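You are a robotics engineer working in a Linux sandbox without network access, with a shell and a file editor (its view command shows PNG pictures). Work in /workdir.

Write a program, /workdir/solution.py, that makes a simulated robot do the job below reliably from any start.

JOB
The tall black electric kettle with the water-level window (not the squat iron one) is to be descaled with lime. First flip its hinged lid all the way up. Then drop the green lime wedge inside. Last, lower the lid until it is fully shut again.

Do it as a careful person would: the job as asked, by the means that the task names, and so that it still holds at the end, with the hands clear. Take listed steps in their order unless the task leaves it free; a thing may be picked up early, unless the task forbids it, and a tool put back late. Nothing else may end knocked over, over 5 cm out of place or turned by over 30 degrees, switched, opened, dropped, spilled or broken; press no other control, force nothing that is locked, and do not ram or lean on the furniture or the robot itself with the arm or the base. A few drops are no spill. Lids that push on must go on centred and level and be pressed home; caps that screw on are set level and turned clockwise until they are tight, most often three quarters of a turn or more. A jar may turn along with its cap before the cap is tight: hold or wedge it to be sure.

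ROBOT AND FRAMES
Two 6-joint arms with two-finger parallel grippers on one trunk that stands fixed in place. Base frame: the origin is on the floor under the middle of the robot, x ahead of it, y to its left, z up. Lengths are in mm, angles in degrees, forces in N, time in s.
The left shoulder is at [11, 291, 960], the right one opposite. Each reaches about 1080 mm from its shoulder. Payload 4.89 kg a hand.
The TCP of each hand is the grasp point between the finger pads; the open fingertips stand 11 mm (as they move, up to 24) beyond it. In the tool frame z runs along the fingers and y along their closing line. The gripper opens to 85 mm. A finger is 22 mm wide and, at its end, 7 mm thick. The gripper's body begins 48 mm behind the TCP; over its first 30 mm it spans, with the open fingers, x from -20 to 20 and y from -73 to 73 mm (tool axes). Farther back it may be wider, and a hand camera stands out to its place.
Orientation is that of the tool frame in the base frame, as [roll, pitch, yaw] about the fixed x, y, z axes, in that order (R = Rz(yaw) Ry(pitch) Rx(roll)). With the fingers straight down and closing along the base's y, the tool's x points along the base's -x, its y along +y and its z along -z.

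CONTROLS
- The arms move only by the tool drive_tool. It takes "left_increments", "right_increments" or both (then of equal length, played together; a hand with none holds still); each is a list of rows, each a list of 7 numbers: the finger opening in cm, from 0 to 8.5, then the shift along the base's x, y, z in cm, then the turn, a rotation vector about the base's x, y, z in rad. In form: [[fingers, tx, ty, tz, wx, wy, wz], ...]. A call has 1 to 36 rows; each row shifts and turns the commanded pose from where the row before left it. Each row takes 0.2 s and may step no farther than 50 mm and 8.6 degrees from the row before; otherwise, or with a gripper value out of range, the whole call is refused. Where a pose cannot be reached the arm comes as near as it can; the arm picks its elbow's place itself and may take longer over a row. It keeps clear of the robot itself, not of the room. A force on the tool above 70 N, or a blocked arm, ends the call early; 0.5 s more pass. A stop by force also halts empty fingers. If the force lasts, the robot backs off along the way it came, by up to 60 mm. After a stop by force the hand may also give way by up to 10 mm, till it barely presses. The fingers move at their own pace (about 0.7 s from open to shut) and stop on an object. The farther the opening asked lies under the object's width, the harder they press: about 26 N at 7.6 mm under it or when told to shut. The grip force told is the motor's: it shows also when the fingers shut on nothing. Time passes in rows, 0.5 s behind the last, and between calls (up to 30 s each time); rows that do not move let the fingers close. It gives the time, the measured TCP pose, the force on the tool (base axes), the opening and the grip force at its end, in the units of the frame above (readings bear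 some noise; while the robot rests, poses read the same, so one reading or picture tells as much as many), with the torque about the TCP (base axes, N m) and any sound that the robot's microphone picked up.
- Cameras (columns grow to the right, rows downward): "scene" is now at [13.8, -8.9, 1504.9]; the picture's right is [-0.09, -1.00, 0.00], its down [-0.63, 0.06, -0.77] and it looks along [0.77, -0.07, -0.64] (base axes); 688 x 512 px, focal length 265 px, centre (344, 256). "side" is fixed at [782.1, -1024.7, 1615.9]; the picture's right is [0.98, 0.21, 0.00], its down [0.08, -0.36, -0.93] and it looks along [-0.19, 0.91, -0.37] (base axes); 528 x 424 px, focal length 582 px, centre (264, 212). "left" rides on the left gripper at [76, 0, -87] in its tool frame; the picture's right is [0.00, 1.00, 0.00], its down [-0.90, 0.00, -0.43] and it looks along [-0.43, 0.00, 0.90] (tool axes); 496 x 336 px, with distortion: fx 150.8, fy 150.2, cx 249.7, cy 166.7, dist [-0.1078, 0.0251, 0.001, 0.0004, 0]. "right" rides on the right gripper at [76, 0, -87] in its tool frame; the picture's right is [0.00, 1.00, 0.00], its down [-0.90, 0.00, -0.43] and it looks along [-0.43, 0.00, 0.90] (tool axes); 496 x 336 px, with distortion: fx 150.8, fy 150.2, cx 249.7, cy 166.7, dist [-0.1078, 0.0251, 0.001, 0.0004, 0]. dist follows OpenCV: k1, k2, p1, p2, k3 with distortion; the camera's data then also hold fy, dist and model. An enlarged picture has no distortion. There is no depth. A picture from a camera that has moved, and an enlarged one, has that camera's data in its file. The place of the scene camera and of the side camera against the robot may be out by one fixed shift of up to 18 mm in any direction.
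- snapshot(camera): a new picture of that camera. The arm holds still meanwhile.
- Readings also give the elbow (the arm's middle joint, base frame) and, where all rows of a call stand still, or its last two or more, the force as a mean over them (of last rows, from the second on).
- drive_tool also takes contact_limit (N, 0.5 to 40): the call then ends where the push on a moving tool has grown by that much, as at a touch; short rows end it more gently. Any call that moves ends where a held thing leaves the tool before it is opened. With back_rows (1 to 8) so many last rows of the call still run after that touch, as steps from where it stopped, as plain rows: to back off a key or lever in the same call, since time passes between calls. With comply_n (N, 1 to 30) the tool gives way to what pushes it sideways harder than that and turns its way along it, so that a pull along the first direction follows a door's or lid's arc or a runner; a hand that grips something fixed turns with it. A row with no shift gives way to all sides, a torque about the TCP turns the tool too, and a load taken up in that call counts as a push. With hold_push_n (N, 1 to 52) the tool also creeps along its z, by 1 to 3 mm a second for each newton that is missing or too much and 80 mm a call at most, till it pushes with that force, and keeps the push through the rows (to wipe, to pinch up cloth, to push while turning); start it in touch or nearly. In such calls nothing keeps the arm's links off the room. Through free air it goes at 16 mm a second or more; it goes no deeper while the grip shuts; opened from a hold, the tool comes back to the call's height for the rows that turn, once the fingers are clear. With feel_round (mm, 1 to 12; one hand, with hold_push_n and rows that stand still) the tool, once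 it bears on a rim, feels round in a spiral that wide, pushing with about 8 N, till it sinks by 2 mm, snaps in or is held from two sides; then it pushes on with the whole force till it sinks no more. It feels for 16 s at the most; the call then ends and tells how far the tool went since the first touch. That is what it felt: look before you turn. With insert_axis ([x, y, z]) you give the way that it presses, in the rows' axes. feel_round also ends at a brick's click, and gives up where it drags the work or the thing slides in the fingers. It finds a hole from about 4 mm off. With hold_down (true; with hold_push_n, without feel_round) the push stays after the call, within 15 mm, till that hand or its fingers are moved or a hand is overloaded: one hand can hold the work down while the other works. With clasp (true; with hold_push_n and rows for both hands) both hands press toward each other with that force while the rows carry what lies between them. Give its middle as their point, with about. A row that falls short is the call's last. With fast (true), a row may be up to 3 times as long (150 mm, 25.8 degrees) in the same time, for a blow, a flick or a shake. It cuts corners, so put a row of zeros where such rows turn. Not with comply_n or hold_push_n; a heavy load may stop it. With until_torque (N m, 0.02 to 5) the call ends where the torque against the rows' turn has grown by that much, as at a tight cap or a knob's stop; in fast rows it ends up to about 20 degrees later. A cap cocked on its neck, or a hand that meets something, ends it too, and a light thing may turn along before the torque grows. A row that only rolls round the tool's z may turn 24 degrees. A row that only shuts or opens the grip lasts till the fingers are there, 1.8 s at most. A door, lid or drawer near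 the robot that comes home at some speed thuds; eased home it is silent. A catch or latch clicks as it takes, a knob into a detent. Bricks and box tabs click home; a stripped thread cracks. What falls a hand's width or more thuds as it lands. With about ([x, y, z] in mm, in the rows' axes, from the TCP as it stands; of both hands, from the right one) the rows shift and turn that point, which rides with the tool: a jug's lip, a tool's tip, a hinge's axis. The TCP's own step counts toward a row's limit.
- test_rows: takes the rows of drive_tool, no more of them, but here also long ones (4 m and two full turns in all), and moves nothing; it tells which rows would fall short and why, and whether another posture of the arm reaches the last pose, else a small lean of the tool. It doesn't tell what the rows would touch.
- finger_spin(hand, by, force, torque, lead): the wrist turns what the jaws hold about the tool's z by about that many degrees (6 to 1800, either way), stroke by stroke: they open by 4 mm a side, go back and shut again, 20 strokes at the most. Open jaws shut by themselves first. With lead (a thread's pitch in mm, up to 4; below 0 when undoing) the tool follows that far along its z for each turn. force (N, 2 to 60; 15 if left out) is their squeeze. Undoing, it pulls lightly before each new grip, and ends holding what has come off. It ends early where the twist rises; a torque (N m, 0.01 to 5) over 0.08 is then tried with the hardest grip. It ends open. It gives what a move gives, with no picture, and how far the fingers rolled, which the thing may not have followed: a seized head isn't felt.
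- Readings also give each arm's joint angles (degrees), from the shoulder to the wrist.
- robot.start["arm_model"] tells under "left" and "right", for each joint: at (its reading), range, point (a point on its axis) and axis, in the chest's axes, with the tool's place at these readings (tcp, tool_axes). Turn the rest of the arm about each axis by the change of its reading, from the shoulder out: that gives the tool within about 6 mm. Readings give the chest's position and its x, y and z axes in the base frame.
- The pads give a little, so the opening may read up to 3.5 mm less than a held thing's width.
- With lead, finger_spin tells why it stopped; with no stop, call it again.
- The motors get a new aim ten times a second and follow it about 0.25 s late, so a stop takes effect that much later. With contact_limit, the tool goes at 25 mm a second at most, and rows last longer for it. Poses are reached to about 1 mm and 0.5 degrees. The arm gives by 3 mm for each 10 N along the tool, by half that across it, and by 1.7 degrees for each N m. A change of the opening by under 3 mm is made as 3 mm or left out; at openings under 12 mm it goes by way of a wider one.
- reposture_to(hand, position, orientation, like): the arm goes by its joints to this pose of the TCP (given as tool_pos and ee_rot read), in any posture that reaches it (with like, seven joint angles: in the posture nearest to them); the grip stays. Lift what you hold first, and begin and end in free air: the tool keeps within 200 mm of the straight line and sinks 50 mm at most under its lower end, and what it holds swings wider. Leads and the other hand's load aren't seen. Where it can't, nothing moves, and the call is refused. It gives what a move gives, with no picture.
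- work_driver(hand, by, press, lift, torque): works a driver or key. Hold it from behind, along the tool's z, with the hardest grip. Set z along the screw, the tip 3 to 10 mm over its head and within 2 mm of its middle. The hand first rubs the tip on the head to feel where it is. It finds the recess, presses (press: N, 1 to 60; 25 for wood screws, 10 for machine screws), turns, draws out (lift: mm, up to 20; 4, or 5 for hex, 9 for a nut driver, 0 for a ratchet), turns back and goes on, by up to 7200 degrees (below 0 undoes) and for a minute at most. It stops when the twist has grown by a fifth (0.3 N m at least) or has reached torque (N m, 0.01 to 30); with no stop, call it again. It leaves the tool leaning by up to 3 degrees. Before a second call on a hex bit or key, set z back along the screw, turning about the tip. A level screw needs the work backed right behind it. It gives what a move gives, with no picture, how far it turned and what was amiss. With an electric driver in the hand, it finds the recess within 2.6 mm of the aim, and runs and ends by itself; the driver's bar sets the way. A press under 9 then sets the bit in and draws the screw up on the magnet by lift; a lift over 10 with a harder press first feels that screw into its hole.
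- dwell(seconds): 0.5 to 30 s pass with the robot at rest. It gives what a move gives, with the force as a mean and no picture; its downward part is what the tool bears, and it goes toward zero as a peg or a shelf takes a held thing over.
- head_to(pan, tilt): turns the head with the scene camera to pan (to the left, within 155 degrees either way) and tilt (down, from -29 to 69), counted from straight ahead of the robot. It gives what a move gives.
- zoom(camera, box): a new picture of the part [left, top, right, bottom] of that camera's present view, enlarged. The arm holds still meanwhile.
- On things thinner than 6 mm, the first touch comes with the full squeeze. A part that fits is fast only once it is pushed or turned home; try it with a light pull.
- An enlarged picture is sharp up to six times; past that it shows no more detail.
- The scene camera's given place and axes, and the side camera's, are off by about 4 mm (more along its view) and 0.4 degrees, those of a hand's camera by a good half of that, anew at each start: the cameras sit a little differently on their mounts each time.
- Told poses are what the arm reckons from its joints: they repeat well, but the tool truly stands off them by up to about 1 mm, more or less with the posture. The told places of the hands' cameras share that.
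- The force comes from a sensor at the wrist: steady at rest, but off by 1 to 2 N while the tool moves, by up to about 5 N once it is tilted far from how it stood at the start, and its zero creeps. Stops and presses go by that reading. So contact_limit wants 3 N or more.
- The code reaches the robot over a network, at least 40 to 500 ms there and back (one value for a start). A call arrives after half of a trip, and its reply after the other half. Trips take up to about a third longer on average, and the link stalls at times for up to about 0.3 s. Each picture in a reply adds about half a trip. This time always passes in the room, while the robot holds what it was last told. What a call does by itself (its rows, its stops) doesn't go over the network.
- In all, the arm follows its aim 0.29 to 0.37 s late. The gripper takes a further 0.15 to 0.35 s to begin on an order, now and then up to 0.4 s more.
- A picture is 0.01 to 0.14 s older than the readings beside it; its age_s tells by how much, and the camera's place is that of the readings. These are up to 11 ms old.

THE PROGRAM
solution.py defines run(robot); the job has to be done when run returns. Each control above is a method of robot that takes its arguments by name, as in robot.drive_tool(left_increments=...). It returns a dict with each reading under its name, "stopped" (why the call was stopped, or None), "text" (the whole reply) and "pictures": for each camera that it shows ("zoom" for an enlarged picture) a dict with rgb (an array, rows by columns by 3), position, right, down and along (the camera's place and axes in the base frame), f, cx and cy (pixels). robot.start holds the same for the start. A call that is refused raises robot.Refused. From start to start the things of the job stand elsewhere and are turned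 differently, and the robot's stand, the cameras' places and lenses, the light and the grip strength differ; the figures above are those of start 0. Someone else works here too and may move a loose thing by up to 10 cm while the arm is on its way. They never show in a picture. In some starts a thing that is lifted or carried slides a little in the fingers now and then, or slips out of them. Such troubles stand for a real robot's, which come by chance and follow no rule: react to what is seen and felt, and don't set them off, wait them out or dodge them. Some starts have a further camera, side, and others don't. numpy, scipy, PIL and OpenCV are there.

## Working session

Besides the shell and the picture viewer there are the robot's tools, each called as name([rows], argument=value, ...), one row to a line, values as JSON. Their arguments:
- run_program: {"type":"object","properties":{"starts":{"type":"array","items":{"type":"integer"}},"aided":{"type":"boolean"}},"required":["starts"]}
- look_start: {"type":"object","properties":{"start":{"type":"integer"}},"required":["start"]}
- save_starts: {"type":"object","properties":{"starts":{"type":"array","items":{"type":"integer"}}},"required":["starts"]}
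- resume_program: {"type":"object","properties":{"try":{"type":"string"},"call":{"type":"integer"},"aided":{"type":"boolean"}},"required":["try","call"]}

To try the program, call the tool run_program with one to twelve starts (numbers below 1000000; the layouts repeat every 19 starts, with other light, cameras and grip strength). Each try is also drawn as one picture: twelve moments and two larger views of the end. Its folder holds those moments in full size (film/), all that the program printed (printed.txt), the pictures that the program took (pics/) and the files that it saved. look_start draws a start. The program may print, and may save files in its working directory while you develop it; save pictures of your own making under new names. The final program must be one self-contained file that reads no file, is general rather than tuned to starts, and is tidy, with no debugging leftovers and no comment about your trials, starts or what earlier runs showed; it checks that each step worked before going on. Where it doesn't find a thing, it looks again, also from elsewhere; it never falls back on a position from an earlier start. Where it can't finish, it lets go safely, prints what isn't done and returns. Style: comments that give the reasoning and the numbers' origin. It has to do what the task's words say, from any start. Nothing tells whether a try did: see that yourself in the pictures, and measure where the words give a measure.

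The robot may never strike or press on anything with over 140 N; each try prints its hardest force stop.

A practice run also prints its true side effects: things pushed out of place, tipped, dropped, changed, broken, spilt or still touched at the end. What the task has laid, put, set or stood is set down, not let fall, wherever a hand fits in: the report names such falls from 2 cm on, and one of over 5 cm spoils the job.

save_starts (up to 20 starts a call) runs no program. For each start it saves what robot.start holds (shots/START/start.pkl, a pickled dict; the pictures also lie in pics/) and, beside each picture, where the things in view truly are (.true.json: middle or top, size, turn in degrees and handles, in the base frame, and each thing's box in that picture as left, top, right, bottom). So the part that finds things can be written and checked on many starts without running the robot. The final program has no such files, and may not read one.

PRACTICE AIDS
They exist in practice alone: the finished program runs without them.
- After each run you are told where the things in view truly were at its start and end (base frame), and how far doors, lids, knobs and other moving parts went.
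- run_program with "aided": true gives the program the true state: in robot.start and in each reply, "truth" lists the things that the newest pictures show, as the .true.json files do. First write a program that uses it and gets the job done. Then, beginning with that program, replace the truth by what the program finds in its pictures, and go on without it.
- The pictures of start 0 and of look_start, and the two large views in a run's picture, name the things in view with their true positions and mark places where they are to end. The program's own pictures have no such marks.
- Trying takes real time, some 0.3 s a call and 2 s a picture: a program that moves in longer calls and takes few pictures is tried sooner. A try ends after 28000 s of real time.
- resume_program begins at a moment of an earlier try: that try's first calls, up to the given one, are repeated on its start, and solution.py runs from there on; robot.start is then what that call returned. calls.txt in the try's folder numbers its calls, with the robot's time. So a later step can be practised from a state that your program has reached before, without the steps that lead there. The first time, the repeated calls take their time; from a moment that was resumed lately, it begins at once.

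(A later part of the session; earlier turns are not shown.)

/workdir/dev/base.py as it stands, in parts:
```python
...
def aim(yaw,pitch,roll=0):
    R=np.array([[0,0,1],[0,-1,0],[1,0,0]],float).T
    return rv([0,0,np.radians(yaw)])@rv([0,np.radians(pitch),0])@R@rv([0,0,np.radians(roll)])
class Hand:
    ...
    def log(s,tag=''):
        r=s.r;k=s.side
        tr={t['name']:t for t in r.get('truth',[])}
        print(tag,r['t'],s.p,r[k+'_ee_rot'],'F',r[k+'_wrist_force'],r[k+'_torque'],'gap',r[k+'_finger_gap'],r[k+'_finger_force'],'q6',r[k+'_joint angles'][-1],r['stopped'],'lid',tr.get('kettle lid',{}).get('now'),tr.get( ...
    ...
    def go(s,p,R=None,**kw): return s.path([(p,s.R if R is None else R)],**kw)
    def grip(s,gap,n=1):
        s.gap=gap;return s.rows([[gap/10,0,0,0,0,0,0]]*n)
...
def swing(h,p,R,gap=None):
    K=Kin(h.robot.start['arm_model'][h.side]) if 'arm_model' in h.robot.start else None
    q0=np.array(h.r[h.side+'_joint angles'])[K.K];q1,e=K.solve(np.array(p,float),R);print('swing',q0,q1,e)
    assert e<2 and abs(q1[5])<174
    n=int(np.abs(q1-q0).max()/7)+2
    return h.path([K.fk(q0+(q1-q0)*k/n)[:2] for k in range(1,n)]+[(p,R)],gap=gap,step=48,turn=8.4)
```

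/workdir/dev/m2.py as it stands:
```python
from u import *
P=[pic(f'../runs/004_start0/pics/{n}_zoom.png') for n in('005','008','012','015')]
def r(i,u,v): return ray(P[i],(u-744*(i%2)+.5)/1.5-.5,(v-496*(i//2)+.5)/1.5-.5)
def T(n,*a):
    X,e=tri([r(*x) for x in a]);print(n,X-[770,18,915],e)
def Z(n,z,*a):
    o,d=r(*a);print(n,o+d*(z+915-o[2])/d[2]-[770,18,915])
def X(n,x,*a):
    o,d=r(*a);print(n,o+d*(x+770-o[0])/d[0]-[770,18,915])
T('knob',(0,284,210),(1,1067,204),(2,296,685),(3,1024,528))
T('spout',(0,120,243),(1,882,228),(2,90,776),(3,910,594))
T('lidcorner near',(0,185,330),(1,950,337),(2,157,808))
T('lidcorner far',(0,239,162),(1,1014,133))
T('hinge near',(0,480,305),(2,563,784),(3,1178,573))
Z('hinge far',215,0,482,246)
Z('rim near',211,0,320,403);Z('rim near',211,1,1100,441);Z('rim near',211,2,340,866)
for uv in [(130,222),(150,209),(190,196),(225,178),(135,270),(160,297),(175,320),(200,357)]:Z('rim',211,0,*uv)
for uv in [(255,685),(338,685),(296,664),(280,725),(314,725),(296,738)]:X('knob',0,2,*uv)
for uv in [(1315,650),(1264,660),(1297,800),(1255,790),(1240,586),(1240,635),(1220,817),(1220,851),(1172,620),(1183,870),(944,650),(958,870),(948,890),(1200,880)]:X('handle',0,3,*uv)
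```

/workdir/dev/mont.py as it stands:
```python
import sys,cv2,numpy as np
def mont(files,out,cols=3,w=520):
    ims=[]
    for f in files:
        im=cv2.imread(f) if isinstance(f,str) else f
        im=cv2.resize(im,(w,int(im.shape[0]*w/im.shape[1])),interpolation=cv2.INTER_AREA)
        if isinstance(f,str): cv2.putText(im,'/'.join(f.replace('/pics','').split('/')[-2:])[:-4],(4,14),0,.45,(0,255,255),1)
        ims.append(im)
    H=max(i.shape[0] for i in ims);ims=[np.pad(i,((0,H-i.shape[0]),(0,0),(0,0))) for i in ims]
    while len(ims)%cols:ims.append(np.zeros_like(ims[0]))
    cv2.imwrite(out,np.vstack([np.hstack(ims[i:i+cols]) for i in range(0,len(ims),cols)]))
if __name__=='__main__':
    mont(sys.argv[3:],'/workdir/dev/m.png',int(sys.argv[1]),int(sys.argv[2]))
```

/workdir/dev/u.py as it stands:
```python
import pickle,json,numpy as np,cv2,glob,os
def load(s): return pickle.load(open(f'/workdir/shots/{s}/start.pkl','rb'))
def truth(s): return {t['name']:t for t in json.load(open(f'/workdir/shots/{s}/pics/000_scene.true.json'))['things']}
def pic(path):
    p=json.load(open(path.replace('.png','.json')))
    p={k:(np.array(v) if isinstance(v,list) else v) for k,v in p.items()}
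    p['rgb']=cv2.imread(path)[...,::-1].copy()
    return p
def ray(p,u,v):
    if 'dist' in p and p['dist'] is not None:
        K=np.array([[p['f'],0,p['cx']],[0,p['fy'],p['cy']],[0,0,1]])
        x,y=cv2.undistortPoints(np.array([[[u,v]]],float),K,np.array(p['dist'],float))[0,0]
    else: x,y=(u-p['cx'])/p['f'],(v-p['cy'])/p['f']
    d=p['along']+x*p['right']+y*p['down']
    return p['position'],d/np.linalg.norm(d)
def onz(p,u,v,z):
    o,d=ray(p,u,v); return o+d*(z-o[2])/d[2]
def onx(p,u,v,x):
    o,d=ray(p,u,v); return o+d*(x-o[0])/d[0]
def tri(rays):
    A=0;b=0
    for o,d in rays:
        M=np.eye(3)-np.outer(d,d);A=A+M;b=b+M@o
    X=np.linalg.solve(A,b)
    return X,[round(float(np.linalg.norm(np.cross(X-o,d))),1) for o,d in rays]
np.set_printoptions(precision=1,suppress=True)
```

View /workdir/dev/m.png

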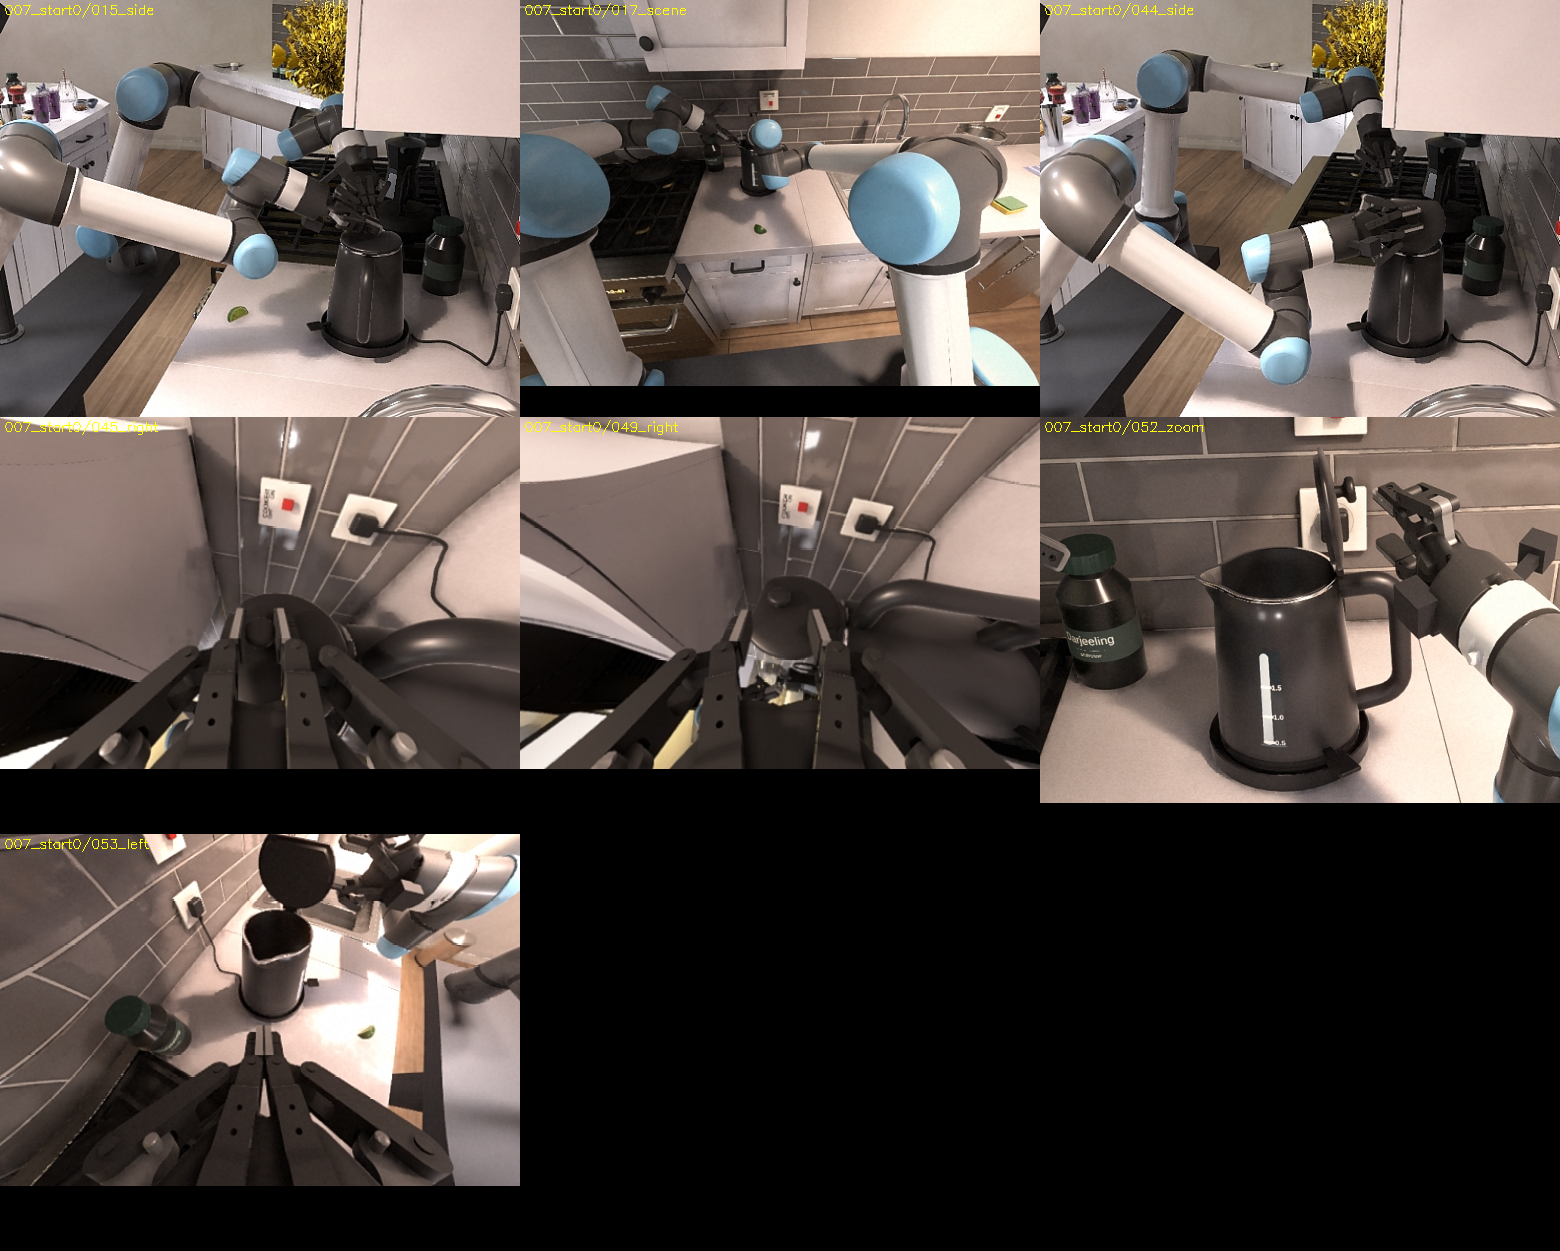

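resume_program(try="runs/007_start0", call=41, aided=true)

```text
start 0: the program ran to its end; ended at 133 s after 47 calls; force stops 0; side effects: none; picture: runs/008_start0/film.png
truly, at the start (base frame, mm): kettle lid middle [771.0, 14.0, 1130.0], turned to -0.0 degrees (shut 0.0, open 82.0); lime wedge middle [491.0, 24.0, 928.0], turned -126.0 degrees; kettle middle [770.0, -14.0, 1029.0], turned -90.0 degrees
truly, at the end (base frame, mm): kettle lid middle [771.0, 14.0, 1130.0], turned to -0.0 degrees (shut 0.0, open 82.0); lime wedge middle [803.0, 18.0, 954.0], turned 16.0 degrees; kettle middle [771.0, -14.0, 1029.0], turned -90.0 degrees; kettle switch middle [674.0, -38.0, 953.0], turned to 0.0 degrees (shut 0.0, open 14.0); kettle base middle [770.0, 18.0, 926.0], turned -90.0 degrees; cooker wall switch middle [1018.0, -58.0, 1210.0], slid to 16.0 (shut 0.0, open 16.0); green jar lid middle [940.0, 245.0, 1078.0], turned -104.0 degrees; kettle base plug middle [1023.0, -50.0, 1070.0], turned -90.0 degrees; kettle base cord middle [969.0, -25.0, 945.0]; right pan grate middle [703.0, 460.0, 928.0], turned -90.0 degrees; burner cap middle [569.0, 464.0, 924.0], turned -90.0 degrees; darjeeling tea jar middle [940.0, 245.0, 996.0], turned -104.0 degrees; iron kettle handle middle [850.0, 494.0, 1089.0], turned to -0.0 degrees (shut -105.0, open 105.0); iron kettle lid middle [850.0, 494.0, 1031.0], turned -90.0 degrees; pan drawer middle [626.0, 75.0, 764.0], slid to 0.0 (shut 0.0, open 400.0)
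truly, parts that move: kettle lid turns from 0 (shut) to 82 (open) degrees: -0 at the start, -0 to 82 on the way, -0 at the end; kettle switch turns from 0 (shut) to 14 (open) degrees: 0 at the start, 0 to 0 on the way, 0 at the end; cooker wall switch slides from 0 (shut) to 16 (open) mm: 16 at the start, 16 to 16 on the way, 16 at the end; pan drawer slides from 0 (shut) to 400 (open) mm: 0 at the start, 0 to 0 on the way, 0 at the end; iron kettle handle turns from -105 (shut) to 105 (open) degrees: -0 at the start, -0 to -0 on the way, -0 at the end; large front burner knob turns from 0 (shut) to 170 (open) degrees: 0 at the start, 0 to 0 on the way, 0 at the end
5] [0.15, 0.22, 0.38] gap 23.7 25.7 q6 -170.6 None lid 2.1 [771.0, -15.0, 1029.0] 0 []
-84 118.5 [ 762.7   26.9 1163.6] [-176.0, -66.0, 8.3] F [-1.7, -7.6, 12.7] [0.1, 0.25, 0.32] gap 23.7 25.6 q6 -172.3 None lid 2.0 [771.0, -15.0, 1029.0] 0 []
press 119.6 [ 762.6   27.  1163.4] [-176.4, -66.1, 8.6] F [-1.0, -7.4, 16.2] [0.0, 0.17, 0.5] gap 23.7 26.0 q6 -172.4 None lid 1.8 [771.0, -15.0, 1029.0] 0 []
press 120.8 [ 762.6   27.8 1161.3] [-176.7, -66.2, 8.9] F [-1.0, -6.5, 16.1] [-0.03, 0.04, 0.37] gap 23.7 25.7 q6 -172.5 None lid 0.4 [771.0, -15.0, 1029.0] 0 ['heard: click']
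press 121.9 [ 762.6   27.8 1160.7] [-176.4, -66.3, 8.6] F [0.0, -5.3, 18.4] [0.02, 0.05, 0.39] gap 23.7 25.8 q6 -172.5 None lid -0.0 [771.0, -15.0, 1029.0] 0 []
press 123.1 [ 762.5   27.8 1160.6] [-176.1, -66.5, 8.3] F [1.0, -4.8, 22.0] [0.09, -0.01, 0.4] gap 23.7 25.7 q6 -172.4 None lid -0.0 [771.0, -15.0, 1029.0] 0 []
press 124.2 [ 762.5   27.8 1159.7] [-175.9, -66.6, 8.2] F [-1.1, -4.7, 24.0] [0.09, 0.03, 0.37] gap 23.7 26.0 q6 -172.4 None lid -0.0 [771.0, -15.0, 1029.0] 0 []
press 125.4 [ 762.6   27.8 1158.4] [-175.9, -66.7, 8.2] F [-0.9, -4.2, 24.7] [0.05, 0.06, 0.33] gap 23.7 25.6 q6 -172.4 None lid -0.0 [771.0, -15.0, 1029.0] 0 []
press 126.5 [ 762.5   27.8 1158.2] [-175.9, -66.9, 8.2] F [0.5, -3.8, 28.6] [0.01, 0.04, 0.34] gap 23.7 26.7 q6 -172.5 None lid -0.0 [771.0, -15.0, 1029.0] 0 []
t: 126.5
left_tool_pos: [614.9, 177.3, 1183.9]
left_ee_rot: [-179.9, -35.1, -40.2]
left_wrist_force: [-1.5, -0.7, -0.8]
left_torque: [0.04, -0.24, 0.14]
left_finger_gap: 45.1
left_finger_force: 0.1
left_joint angles: [2.4, -2.8, 0.0, 100.4, 126.6, 69.4, 147.6]
left_elbow: [38.9, 413.9, 1384.1]
right_tool_pos: [762.5, 27.8, 1158.2]
right_ee_rot: [-175.9, -66.9, 8.2]
right_wrist_force: [0.5, -3.8, 28.6]
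right_torque: [0.01, 0.04, 0.34]
right_finger_gap: 23.7
right_finger_force: 26.7
right_joint angles: [27.1, 30.8, 0.0, 83.9, 181.0, 103.3, -172.5]
right_elbow: [251.0, -315.1, 1325.0]
right joints allow a turn about the tool's z of: [340.0, 0.0]
chest position: [-0.4, -0.0, 960.0]
chest axes: [[1.0, 0.0, 0.0005], [0.0, 1.0, 0.0001], [-0.0005, -0.0001, 1.0]]
head pan, tilt: [-5.1, 39.5]
unload 130.1 [ 762.5   28.3 1158.3] [-176.7, -65.6, 8.8] F [-5.0, -5.1, 4.2] [0.03, 0.13, 0.25] gap 23.7 25.8 q6 -172.3 None lid -0.0 [771.0, -14.0, 1029.0] 0 []
end 132.8 [ 691.9   12.7 1191.5] [-176.6, -65.4, 9.1] F [-2.6, -3.0, 3.5] [0.06, 0.26, 0.4] gap 45.5 0.1 q6 -171.6 None lid -0.0 [771.0, -14.0, 1029.0] 0 []
```

```bash
cd /workdir; d=$(ls -d runs/008*); echo $d; cut -c1-330 $d/printed.txt | head -36;  python3 dev/mont.py 4 400 $(ls $d/pics/*.png | tail -12)
```

```text
runs/008_start0
swing [-14.2 -12.3 110.1 110.6  41.1 106.9] [ 29.3  12.2  91.9 104.1  90.   83.3] 0.01129068427893837
over 75.2 [ 491.1   23.2 1038.3] [179.9, -0.1, -126.2] F [0.9, 1.0, 0.8] [-0.14, 0.13, 0.01] gap 50.0 0.0 q6 83.1 None lid 81.9 [771.0, -14.0, 1029.0] 0 []
near 76.9 [490.8  24.7 946.9] [179.9, 0.5, -125.7] F [0.4, 0.6, 1.1] [-0.07, 0.06, 0.02] gap 50.0 0.1 q6 83.8 None lid 81.9 [771.0, -14.0, 1029.0] 0 []
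touch 79.3 [491.2  24.2 935.9] [-179.9, 0.0, -126.2] F [0.9, 0.3, 1.5] [-0.03, 0.12, 0.02] gap 50.0 0.1 q6 83.1 stopped in row 9 (left hand): the force on the tool changed by as much as was asked; the commanded pose now lies on the row's line, as far along as the tool got lid 81.9 [771.0, -14.0, 1029.0] 0 []
grip 82.3 [491.   23.9 941.4] [-179.9, 0.0, -126.2] F [0.6, 0.2, 0.2] [-0.04, 0.09, 0.0] gap 19.6 25.9 q6 83.1 None lid 81.9 [771.0, -14.0, 1029.0] 0 []
lift 84.3 [490.9  24.  981. ] [-179.9, 0.0, -126.2] F [0.9, -0.1, 0.2] [0.03, 0.14, -0.02] gap 19.6 25.8 q6 83.1 None lid 81.9 [771.0, -14.0, 1029.0] 0 []
[{'name': 'kettle lid', 'centre': [771.0, -36.0, 1187.0], 'handles': [[771.0, -57.0, 1207.0]], 'moves': 'turns', 'axis': [1.0, 0.0, 0.0], 'pivot': [771.0, -44.0, 1130.0], 'now': 81.9, 'shut_open': [0.0, 82.0]}, {'name': 'lime wedge', 'centre': [490.0, 24.0, 967.0], 'size': [54.0, 26.0, 25.0], 'yaw': -127.0, 'tilt': 0, 'foot_top_
swing [23.7  5.2 79.1 84.4 90.  77.5] [  8.1   3.   93.9 127.6  72.4 153. ] 0.0017515315751877576
pre 89.8 [ 640.2  127.4 1190.7] [179.6, -35.0, -39.9] F [-1.7, -0.5, -0.9] [-0.02, -0.26, 0.11] gap 19.2 25.6 q6 153.0 None lid 81.9 [771.0, -14.0, 1029.0] 0 []
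above 92.5 [ 765.8   26.  1186.8] [-179.9, -35.1, -39.7] F [-1.8, 0.3, -0.5] [-0.08, -0.24, 0.07] gap 19.2 25.6 q6 159.8 None lid 81.9 [771.0, -14.0, 1029.0] 0 []
in 96.1 [ 765.6   27.7 1123.5] [-179.9, -35.1, -40.2] F [-1.5, -0.2, -1.0] [-0.05, -0.24, 0.11] gap 19.2 25.9 q6 159.2 None lid 81.9 [771.0, -14.0, 1029.0] 0 []
drop 98.0 [ 765.6   27.8 1123.5] [-179.9, -35.1, -40.2] F [-1.9, -0.1, -0.5] [-0.04, -0.26, 0.12] gap 45.1 0.1 q6 159.2 None lid 81.9 [771.0, -14.0, 1029.0] 0 ['heard: thud']
t: 98.0
left_tool_pos: [765.6, 27.8, 1123.5]
left_ee_rot: [-179.9, -35.1, -40.2]
left_wrist_force: [-1.9, -0.1, -0.5]
left_mean force: [-1.71, -0.19, -0.46]
left_torque: [-0.04, -0.26, 0.12]
left_finger_gap: 45.1
left_finger_force: 0.1
left_joint angles: [15.3, 26.3, 0.0, 74.5, 133.3, 76.0, 159.2]
left_elbow: [239.9, 363.8, 1340.9]
right_tool_pos: [709.7, -92.3, 1194.8]
right_ee_rot: [-80.8, -9.2, -65.4]
right_wrist_force: [-4.8, -4.7, 4.5]
right_mean force: [-4.65, -4.76, 4.47]
right_torque: [-0.43, 0.67, 0.4]
right_finger_gap: 45.5
right_finger_force: 0.1
right_joint angles: [11.2, 29.0, 0.0, 105.3, 233.7, 75.2, -96.9]
right_elbow: [261.0, -373.1, 1332.0]
left joints allow a turn about the tool's z of: [330.0, -10.0]
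chest position: [0.1, 0.1, 960.0]
chest axes: [[1.0, 0.0, 0.0], [0.0, 1.0, 0.0], [0.0, 0.0, 1.0]]
head pan, tilt: [-5.1, 39.5]
heard: thud
```

View /workdir/dev/m.png

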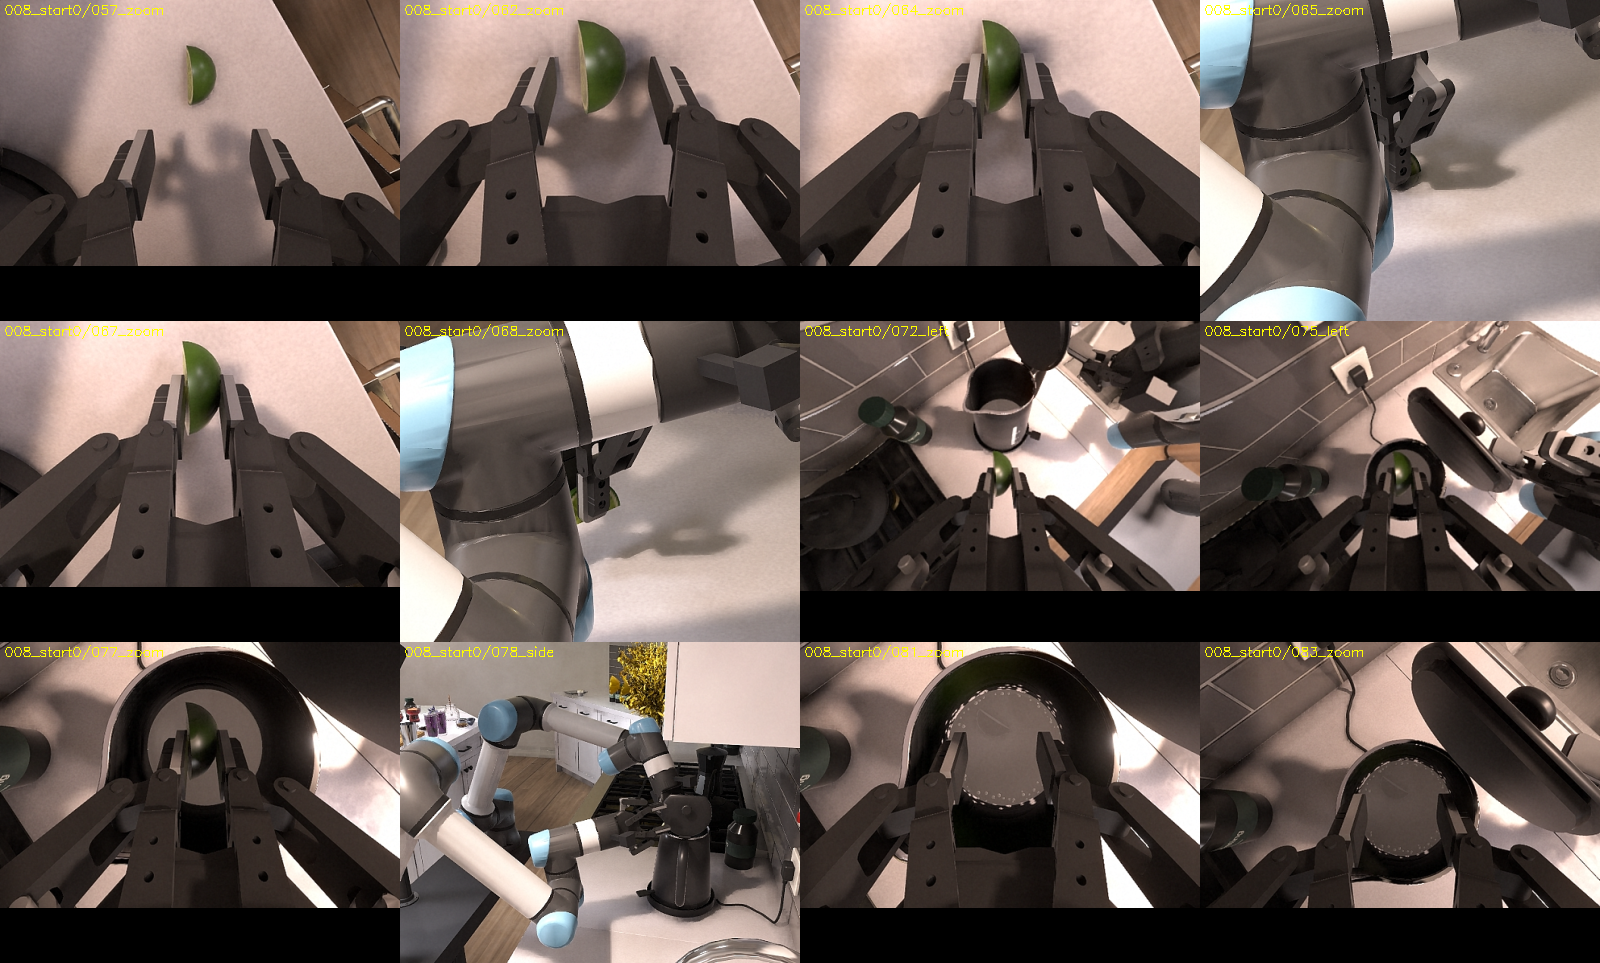

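```bash
cd /workdir; cat > dev/e6.py <<'E'
def run(robot):
    h=Hand(robot,'right');l=Hand(robot,'left')
    l.go([300,400,1320]);h.r=l.r
    robot.head_to(pan=0,tilt=10)
    for yaw,gap in((180,85),(90,85),(0,50),(0,0)):
        h.go([480,0,1370],aim(yaw,90),gap=gap);h.grip(gap);h.log()
        pic=robot.snapshot(camera='scene')['pictures']['scene']
        d=h.p+[0,0,110]-pic['position'];z=d@pic['along'];u=pic['cx']+pic['f']*(d@pic['right'])/z;v=pic['cy']+pic['f']*(d@pic['down'])/z
        r=190*pic['f']/z
        robot.zoom(camera='scene',box=[int(u-r),int(v-r),int(u+r),int(v+r)])
E
cat dev/base.py dev/e6.py > solution.py
```

```text
(no output)
```

run_program(starts=[0])

```text
start 0: the program ran to its end; ended at 18 s after 18 calls; force stops 0; side effects: none; picture: runs/009_start0/film.png
truly, at the start (base frame, mm): kettle lid middle [771.0, 14.0, 1130.0], turned to -0.0 degrees (shut 0.0, open 82.0); lime wedge middle [491.0, 24.0, 928.0], turned -126.0 degrees; kettle middle [770.0, -14.0, 1029.0], turned -90.0 degrees
truly, at the end (base frame, mm): kettle lid middle [771.0, 14.0, 1130.0], turned to -0.0 degrees (shut 0.0, open 82.0); lime wedge middle [491.0, 24.0, 928.0], turned -126.0 degrees; kettle middle [770.0, -14.0, 1029.0], turned -90.0 degrees
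truly, parts that move: kettle lid turns from 0 (shut) to 82 (open) degrees: -0 at the start, -0 to -0 on the way, -0 at the end
 6.7 [ 479.8    0.3 1369.8] [179.9, 0.0, 179.9] F [0.2, -0.2, 0.2] [0.03, 0.02, 0.0] gap 85.1 0.1 q6 32.1 None lid None None None []
 11.2 [ 479.7    0.2 1369.8] [179.9, 0.0, 90.1] F [0.1, 0.3, 0.1] [-0.05, 0.0, 0.01] gap 85.1 0.1 q6 122.0 None lid None None None []
 14.9 [ 480.1   -0.3 1369.7] [-179.6, -0.3, 36.5] F [-0.1, 0.1, -0.4] [-0.01, -0.03, 0.0] gap 50.3 0.2 q6 175.2 None lid None None None []
 17.8 [ 481.2   -1.5 1369.6] [-179.6, -0.3, 36.5] F [0.2, 0.4, 0.2] [-0.07, 0.02, 0.0] gap 0.0 20.4 q6 175.1 None lid None None None []
```

```bash
cd /workdir/dev; python3 - <<'E'
from u import *
from mont import mont
ims=[]
for f in sorted(glob.glob('../runs/009_start0/pics/*zoom.png')):
    p=pic(f);im=cv2.resize((255*(p['rgb'][...,::-1]/255.)**.6).astype(np.uint8),None,fx=1.5,fy=1.5)
    def pr(y,z):
        d=np.array([480,y,1370+z])-p['position'];w=d@p['along'];return int(1.5*(p['cx']+p['f']*(d@p['right'])/w)),int(1.5*(p['cy']+p['f']*(d@p['down'])/w))
    for y in range(-150,151,50):cv2.line(im,pr(y,-50),pr(y,300),(0,255,0),1);cv2.putText(im,str(y),pr(y,-60),0,.5,(0,255,255))
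    for z in range(-50,301,50):cv2.line(im,pr(-150,z),pr(150,z),(0,255,0),1);cv2.putText(im,str(z),pr(175,z),0,.5,(0,255,255))
    ims.append(im)
mont(ims,'m.png',2,700)
E
```

```text
(no output)
```

View /workdir/dev/m.png

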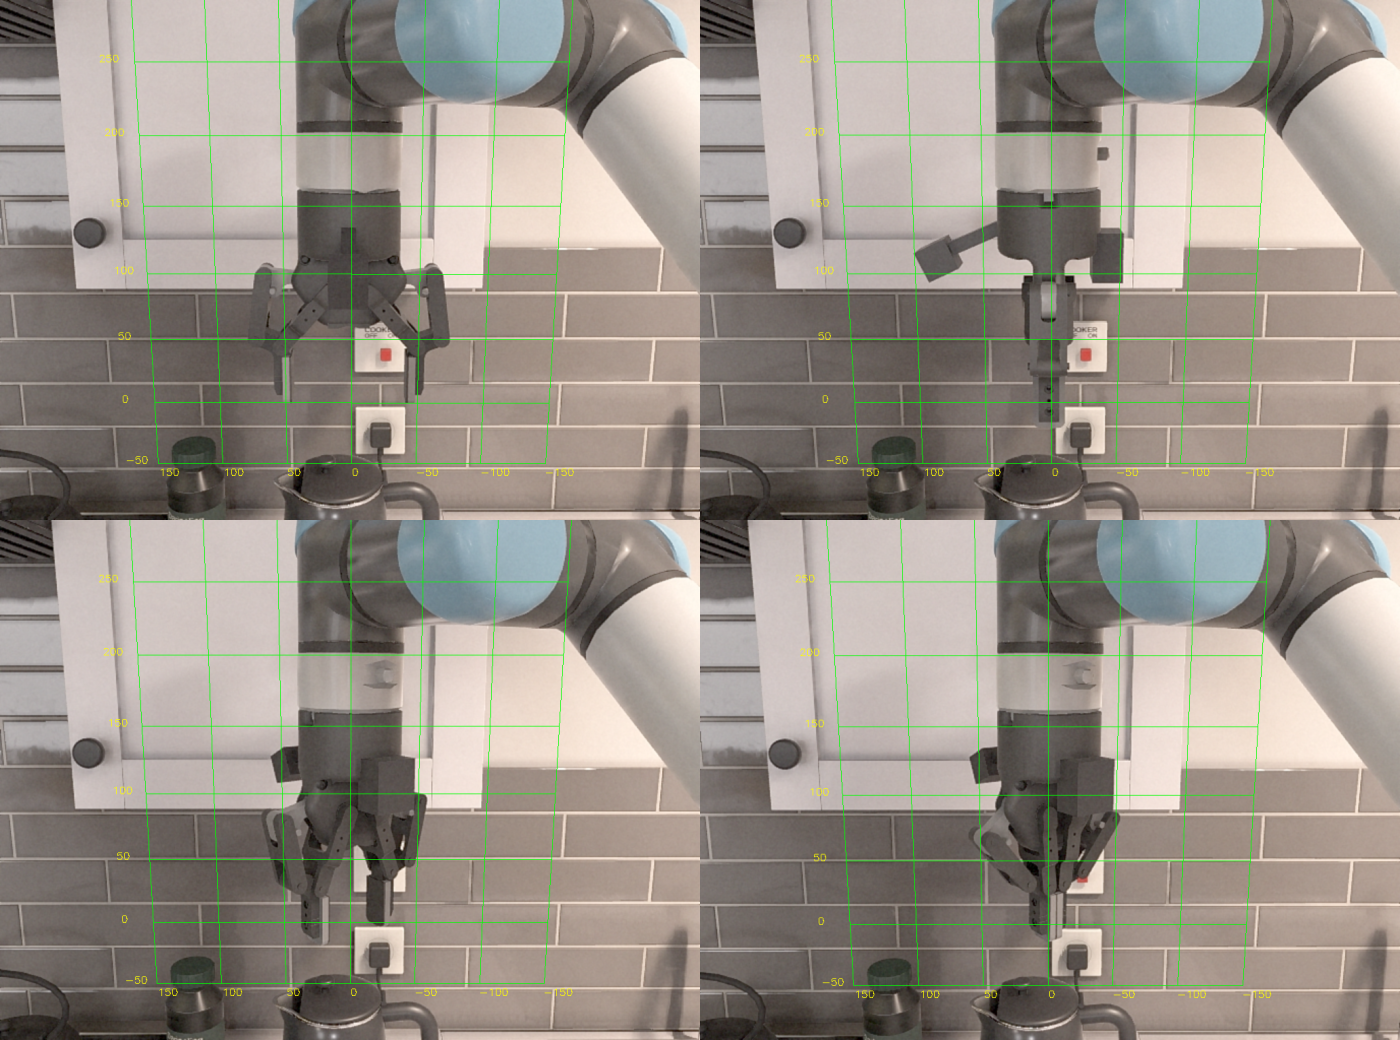

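```bash
cd /workdir; cat > dev/e7.py <<'E'
def project(pic,X):
    d=np.array(X)-pic['position'];z=d@pic['along'];x=(d@pic['right'])/z;y=(d@pic['down'])/z
    k=pic.get('dist');s=1 if k is None else 1+k[0]*(x*x+y*y)+k[1]*(x*x+y*y)**2
    return np.array([pic['cx']+pic['f']*x*s,pic['cy']+pic['f']*y*s]).T
def zoom_on(robot,cam,X,m=6):
    pic=robot.snapshot(camera=cam)['pictures'][cam];uv=project(pic,X);H,W=pic['rgb'].shape[:2]
    lo=np.maximum(uv.min(0)-m,0);hi=np.minimum(uv.max(0)+m,[W,H])
    return robot.zoom(camera=cam,box=[int(v) for v in (*lo,*hi)])
def run(robot):
    T={t['name']:t for t in robot.start['truth']}
    o=np.array(T['kettle lid']['pivot'])+[0,62,-215];c=np.array(T['lime wedge']['centre'])
    box=o+np.array([[x,y,z] for x in(-90,90) for y in(-140,90) for z in (0,240)])
    h=Hand(robot,'right');l=Hand(robot,'left')
    swing(l,[380,380,1230],aim(-45,45));h.r=l.r
    swing(h,[380,-380,1230],aim(20,45));robot.head_to(pan=0,tilt=38)
    zoom_on(robot,'scene',box)
    zoom_on(robot,'scene',np.array([c-50,c+50,c+[50,-50,0],c-[50,-50,0]]))
    swing(h,o+[-210,-50,260],aim(15,35));h.grip(85);zoom_on(robot,'right',box);l.r=h.r
    swing(l,o+[-130,190,270],aim(-55,40));l.grip(85);zoom_on(robot,'left',box)
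E
cat dev/base.py dev/e7.py > solution.py; cd dev; cat >> m2.py <<'E'
print()
def C(n,*a):
    o,d=r(*a);o=o-[770,18,915]
    t=np.arange(0,500,.1)[:,None];P_=o+t*d;R=np.hypot(P_[:,0],P_[:,1]);i=np.argmax((R<78-(P_[:,2]-16)*18/192)&(P_[:,2]<212))
    print(n,P_[i],np.degrees(np.arctan2(P_[i,1],P_[i,0])))
for uv in [(999,729),(992,745),(1007,745),(1001,880),(1015,880),(1011,906),(1125,930)]:C('win',3,*uv)
E
python3 m2.py | tail -7
```

```text
win [-61.3  20.3 158. ] 161.66492466690926
win [-60.3  25.5 149. ] 157.08764602092725
win [-63.2  16.8 150.5] 165.13544120816738
win [-66.7  30.2  66.1] 155.63028980293237
win [-69.9  20.5  70.1] 163.69365036887712
win [-70.4  25.2  49.8] 160.32278583819564
win [-64.6 -41.   32.1] -147.58025262171222
```

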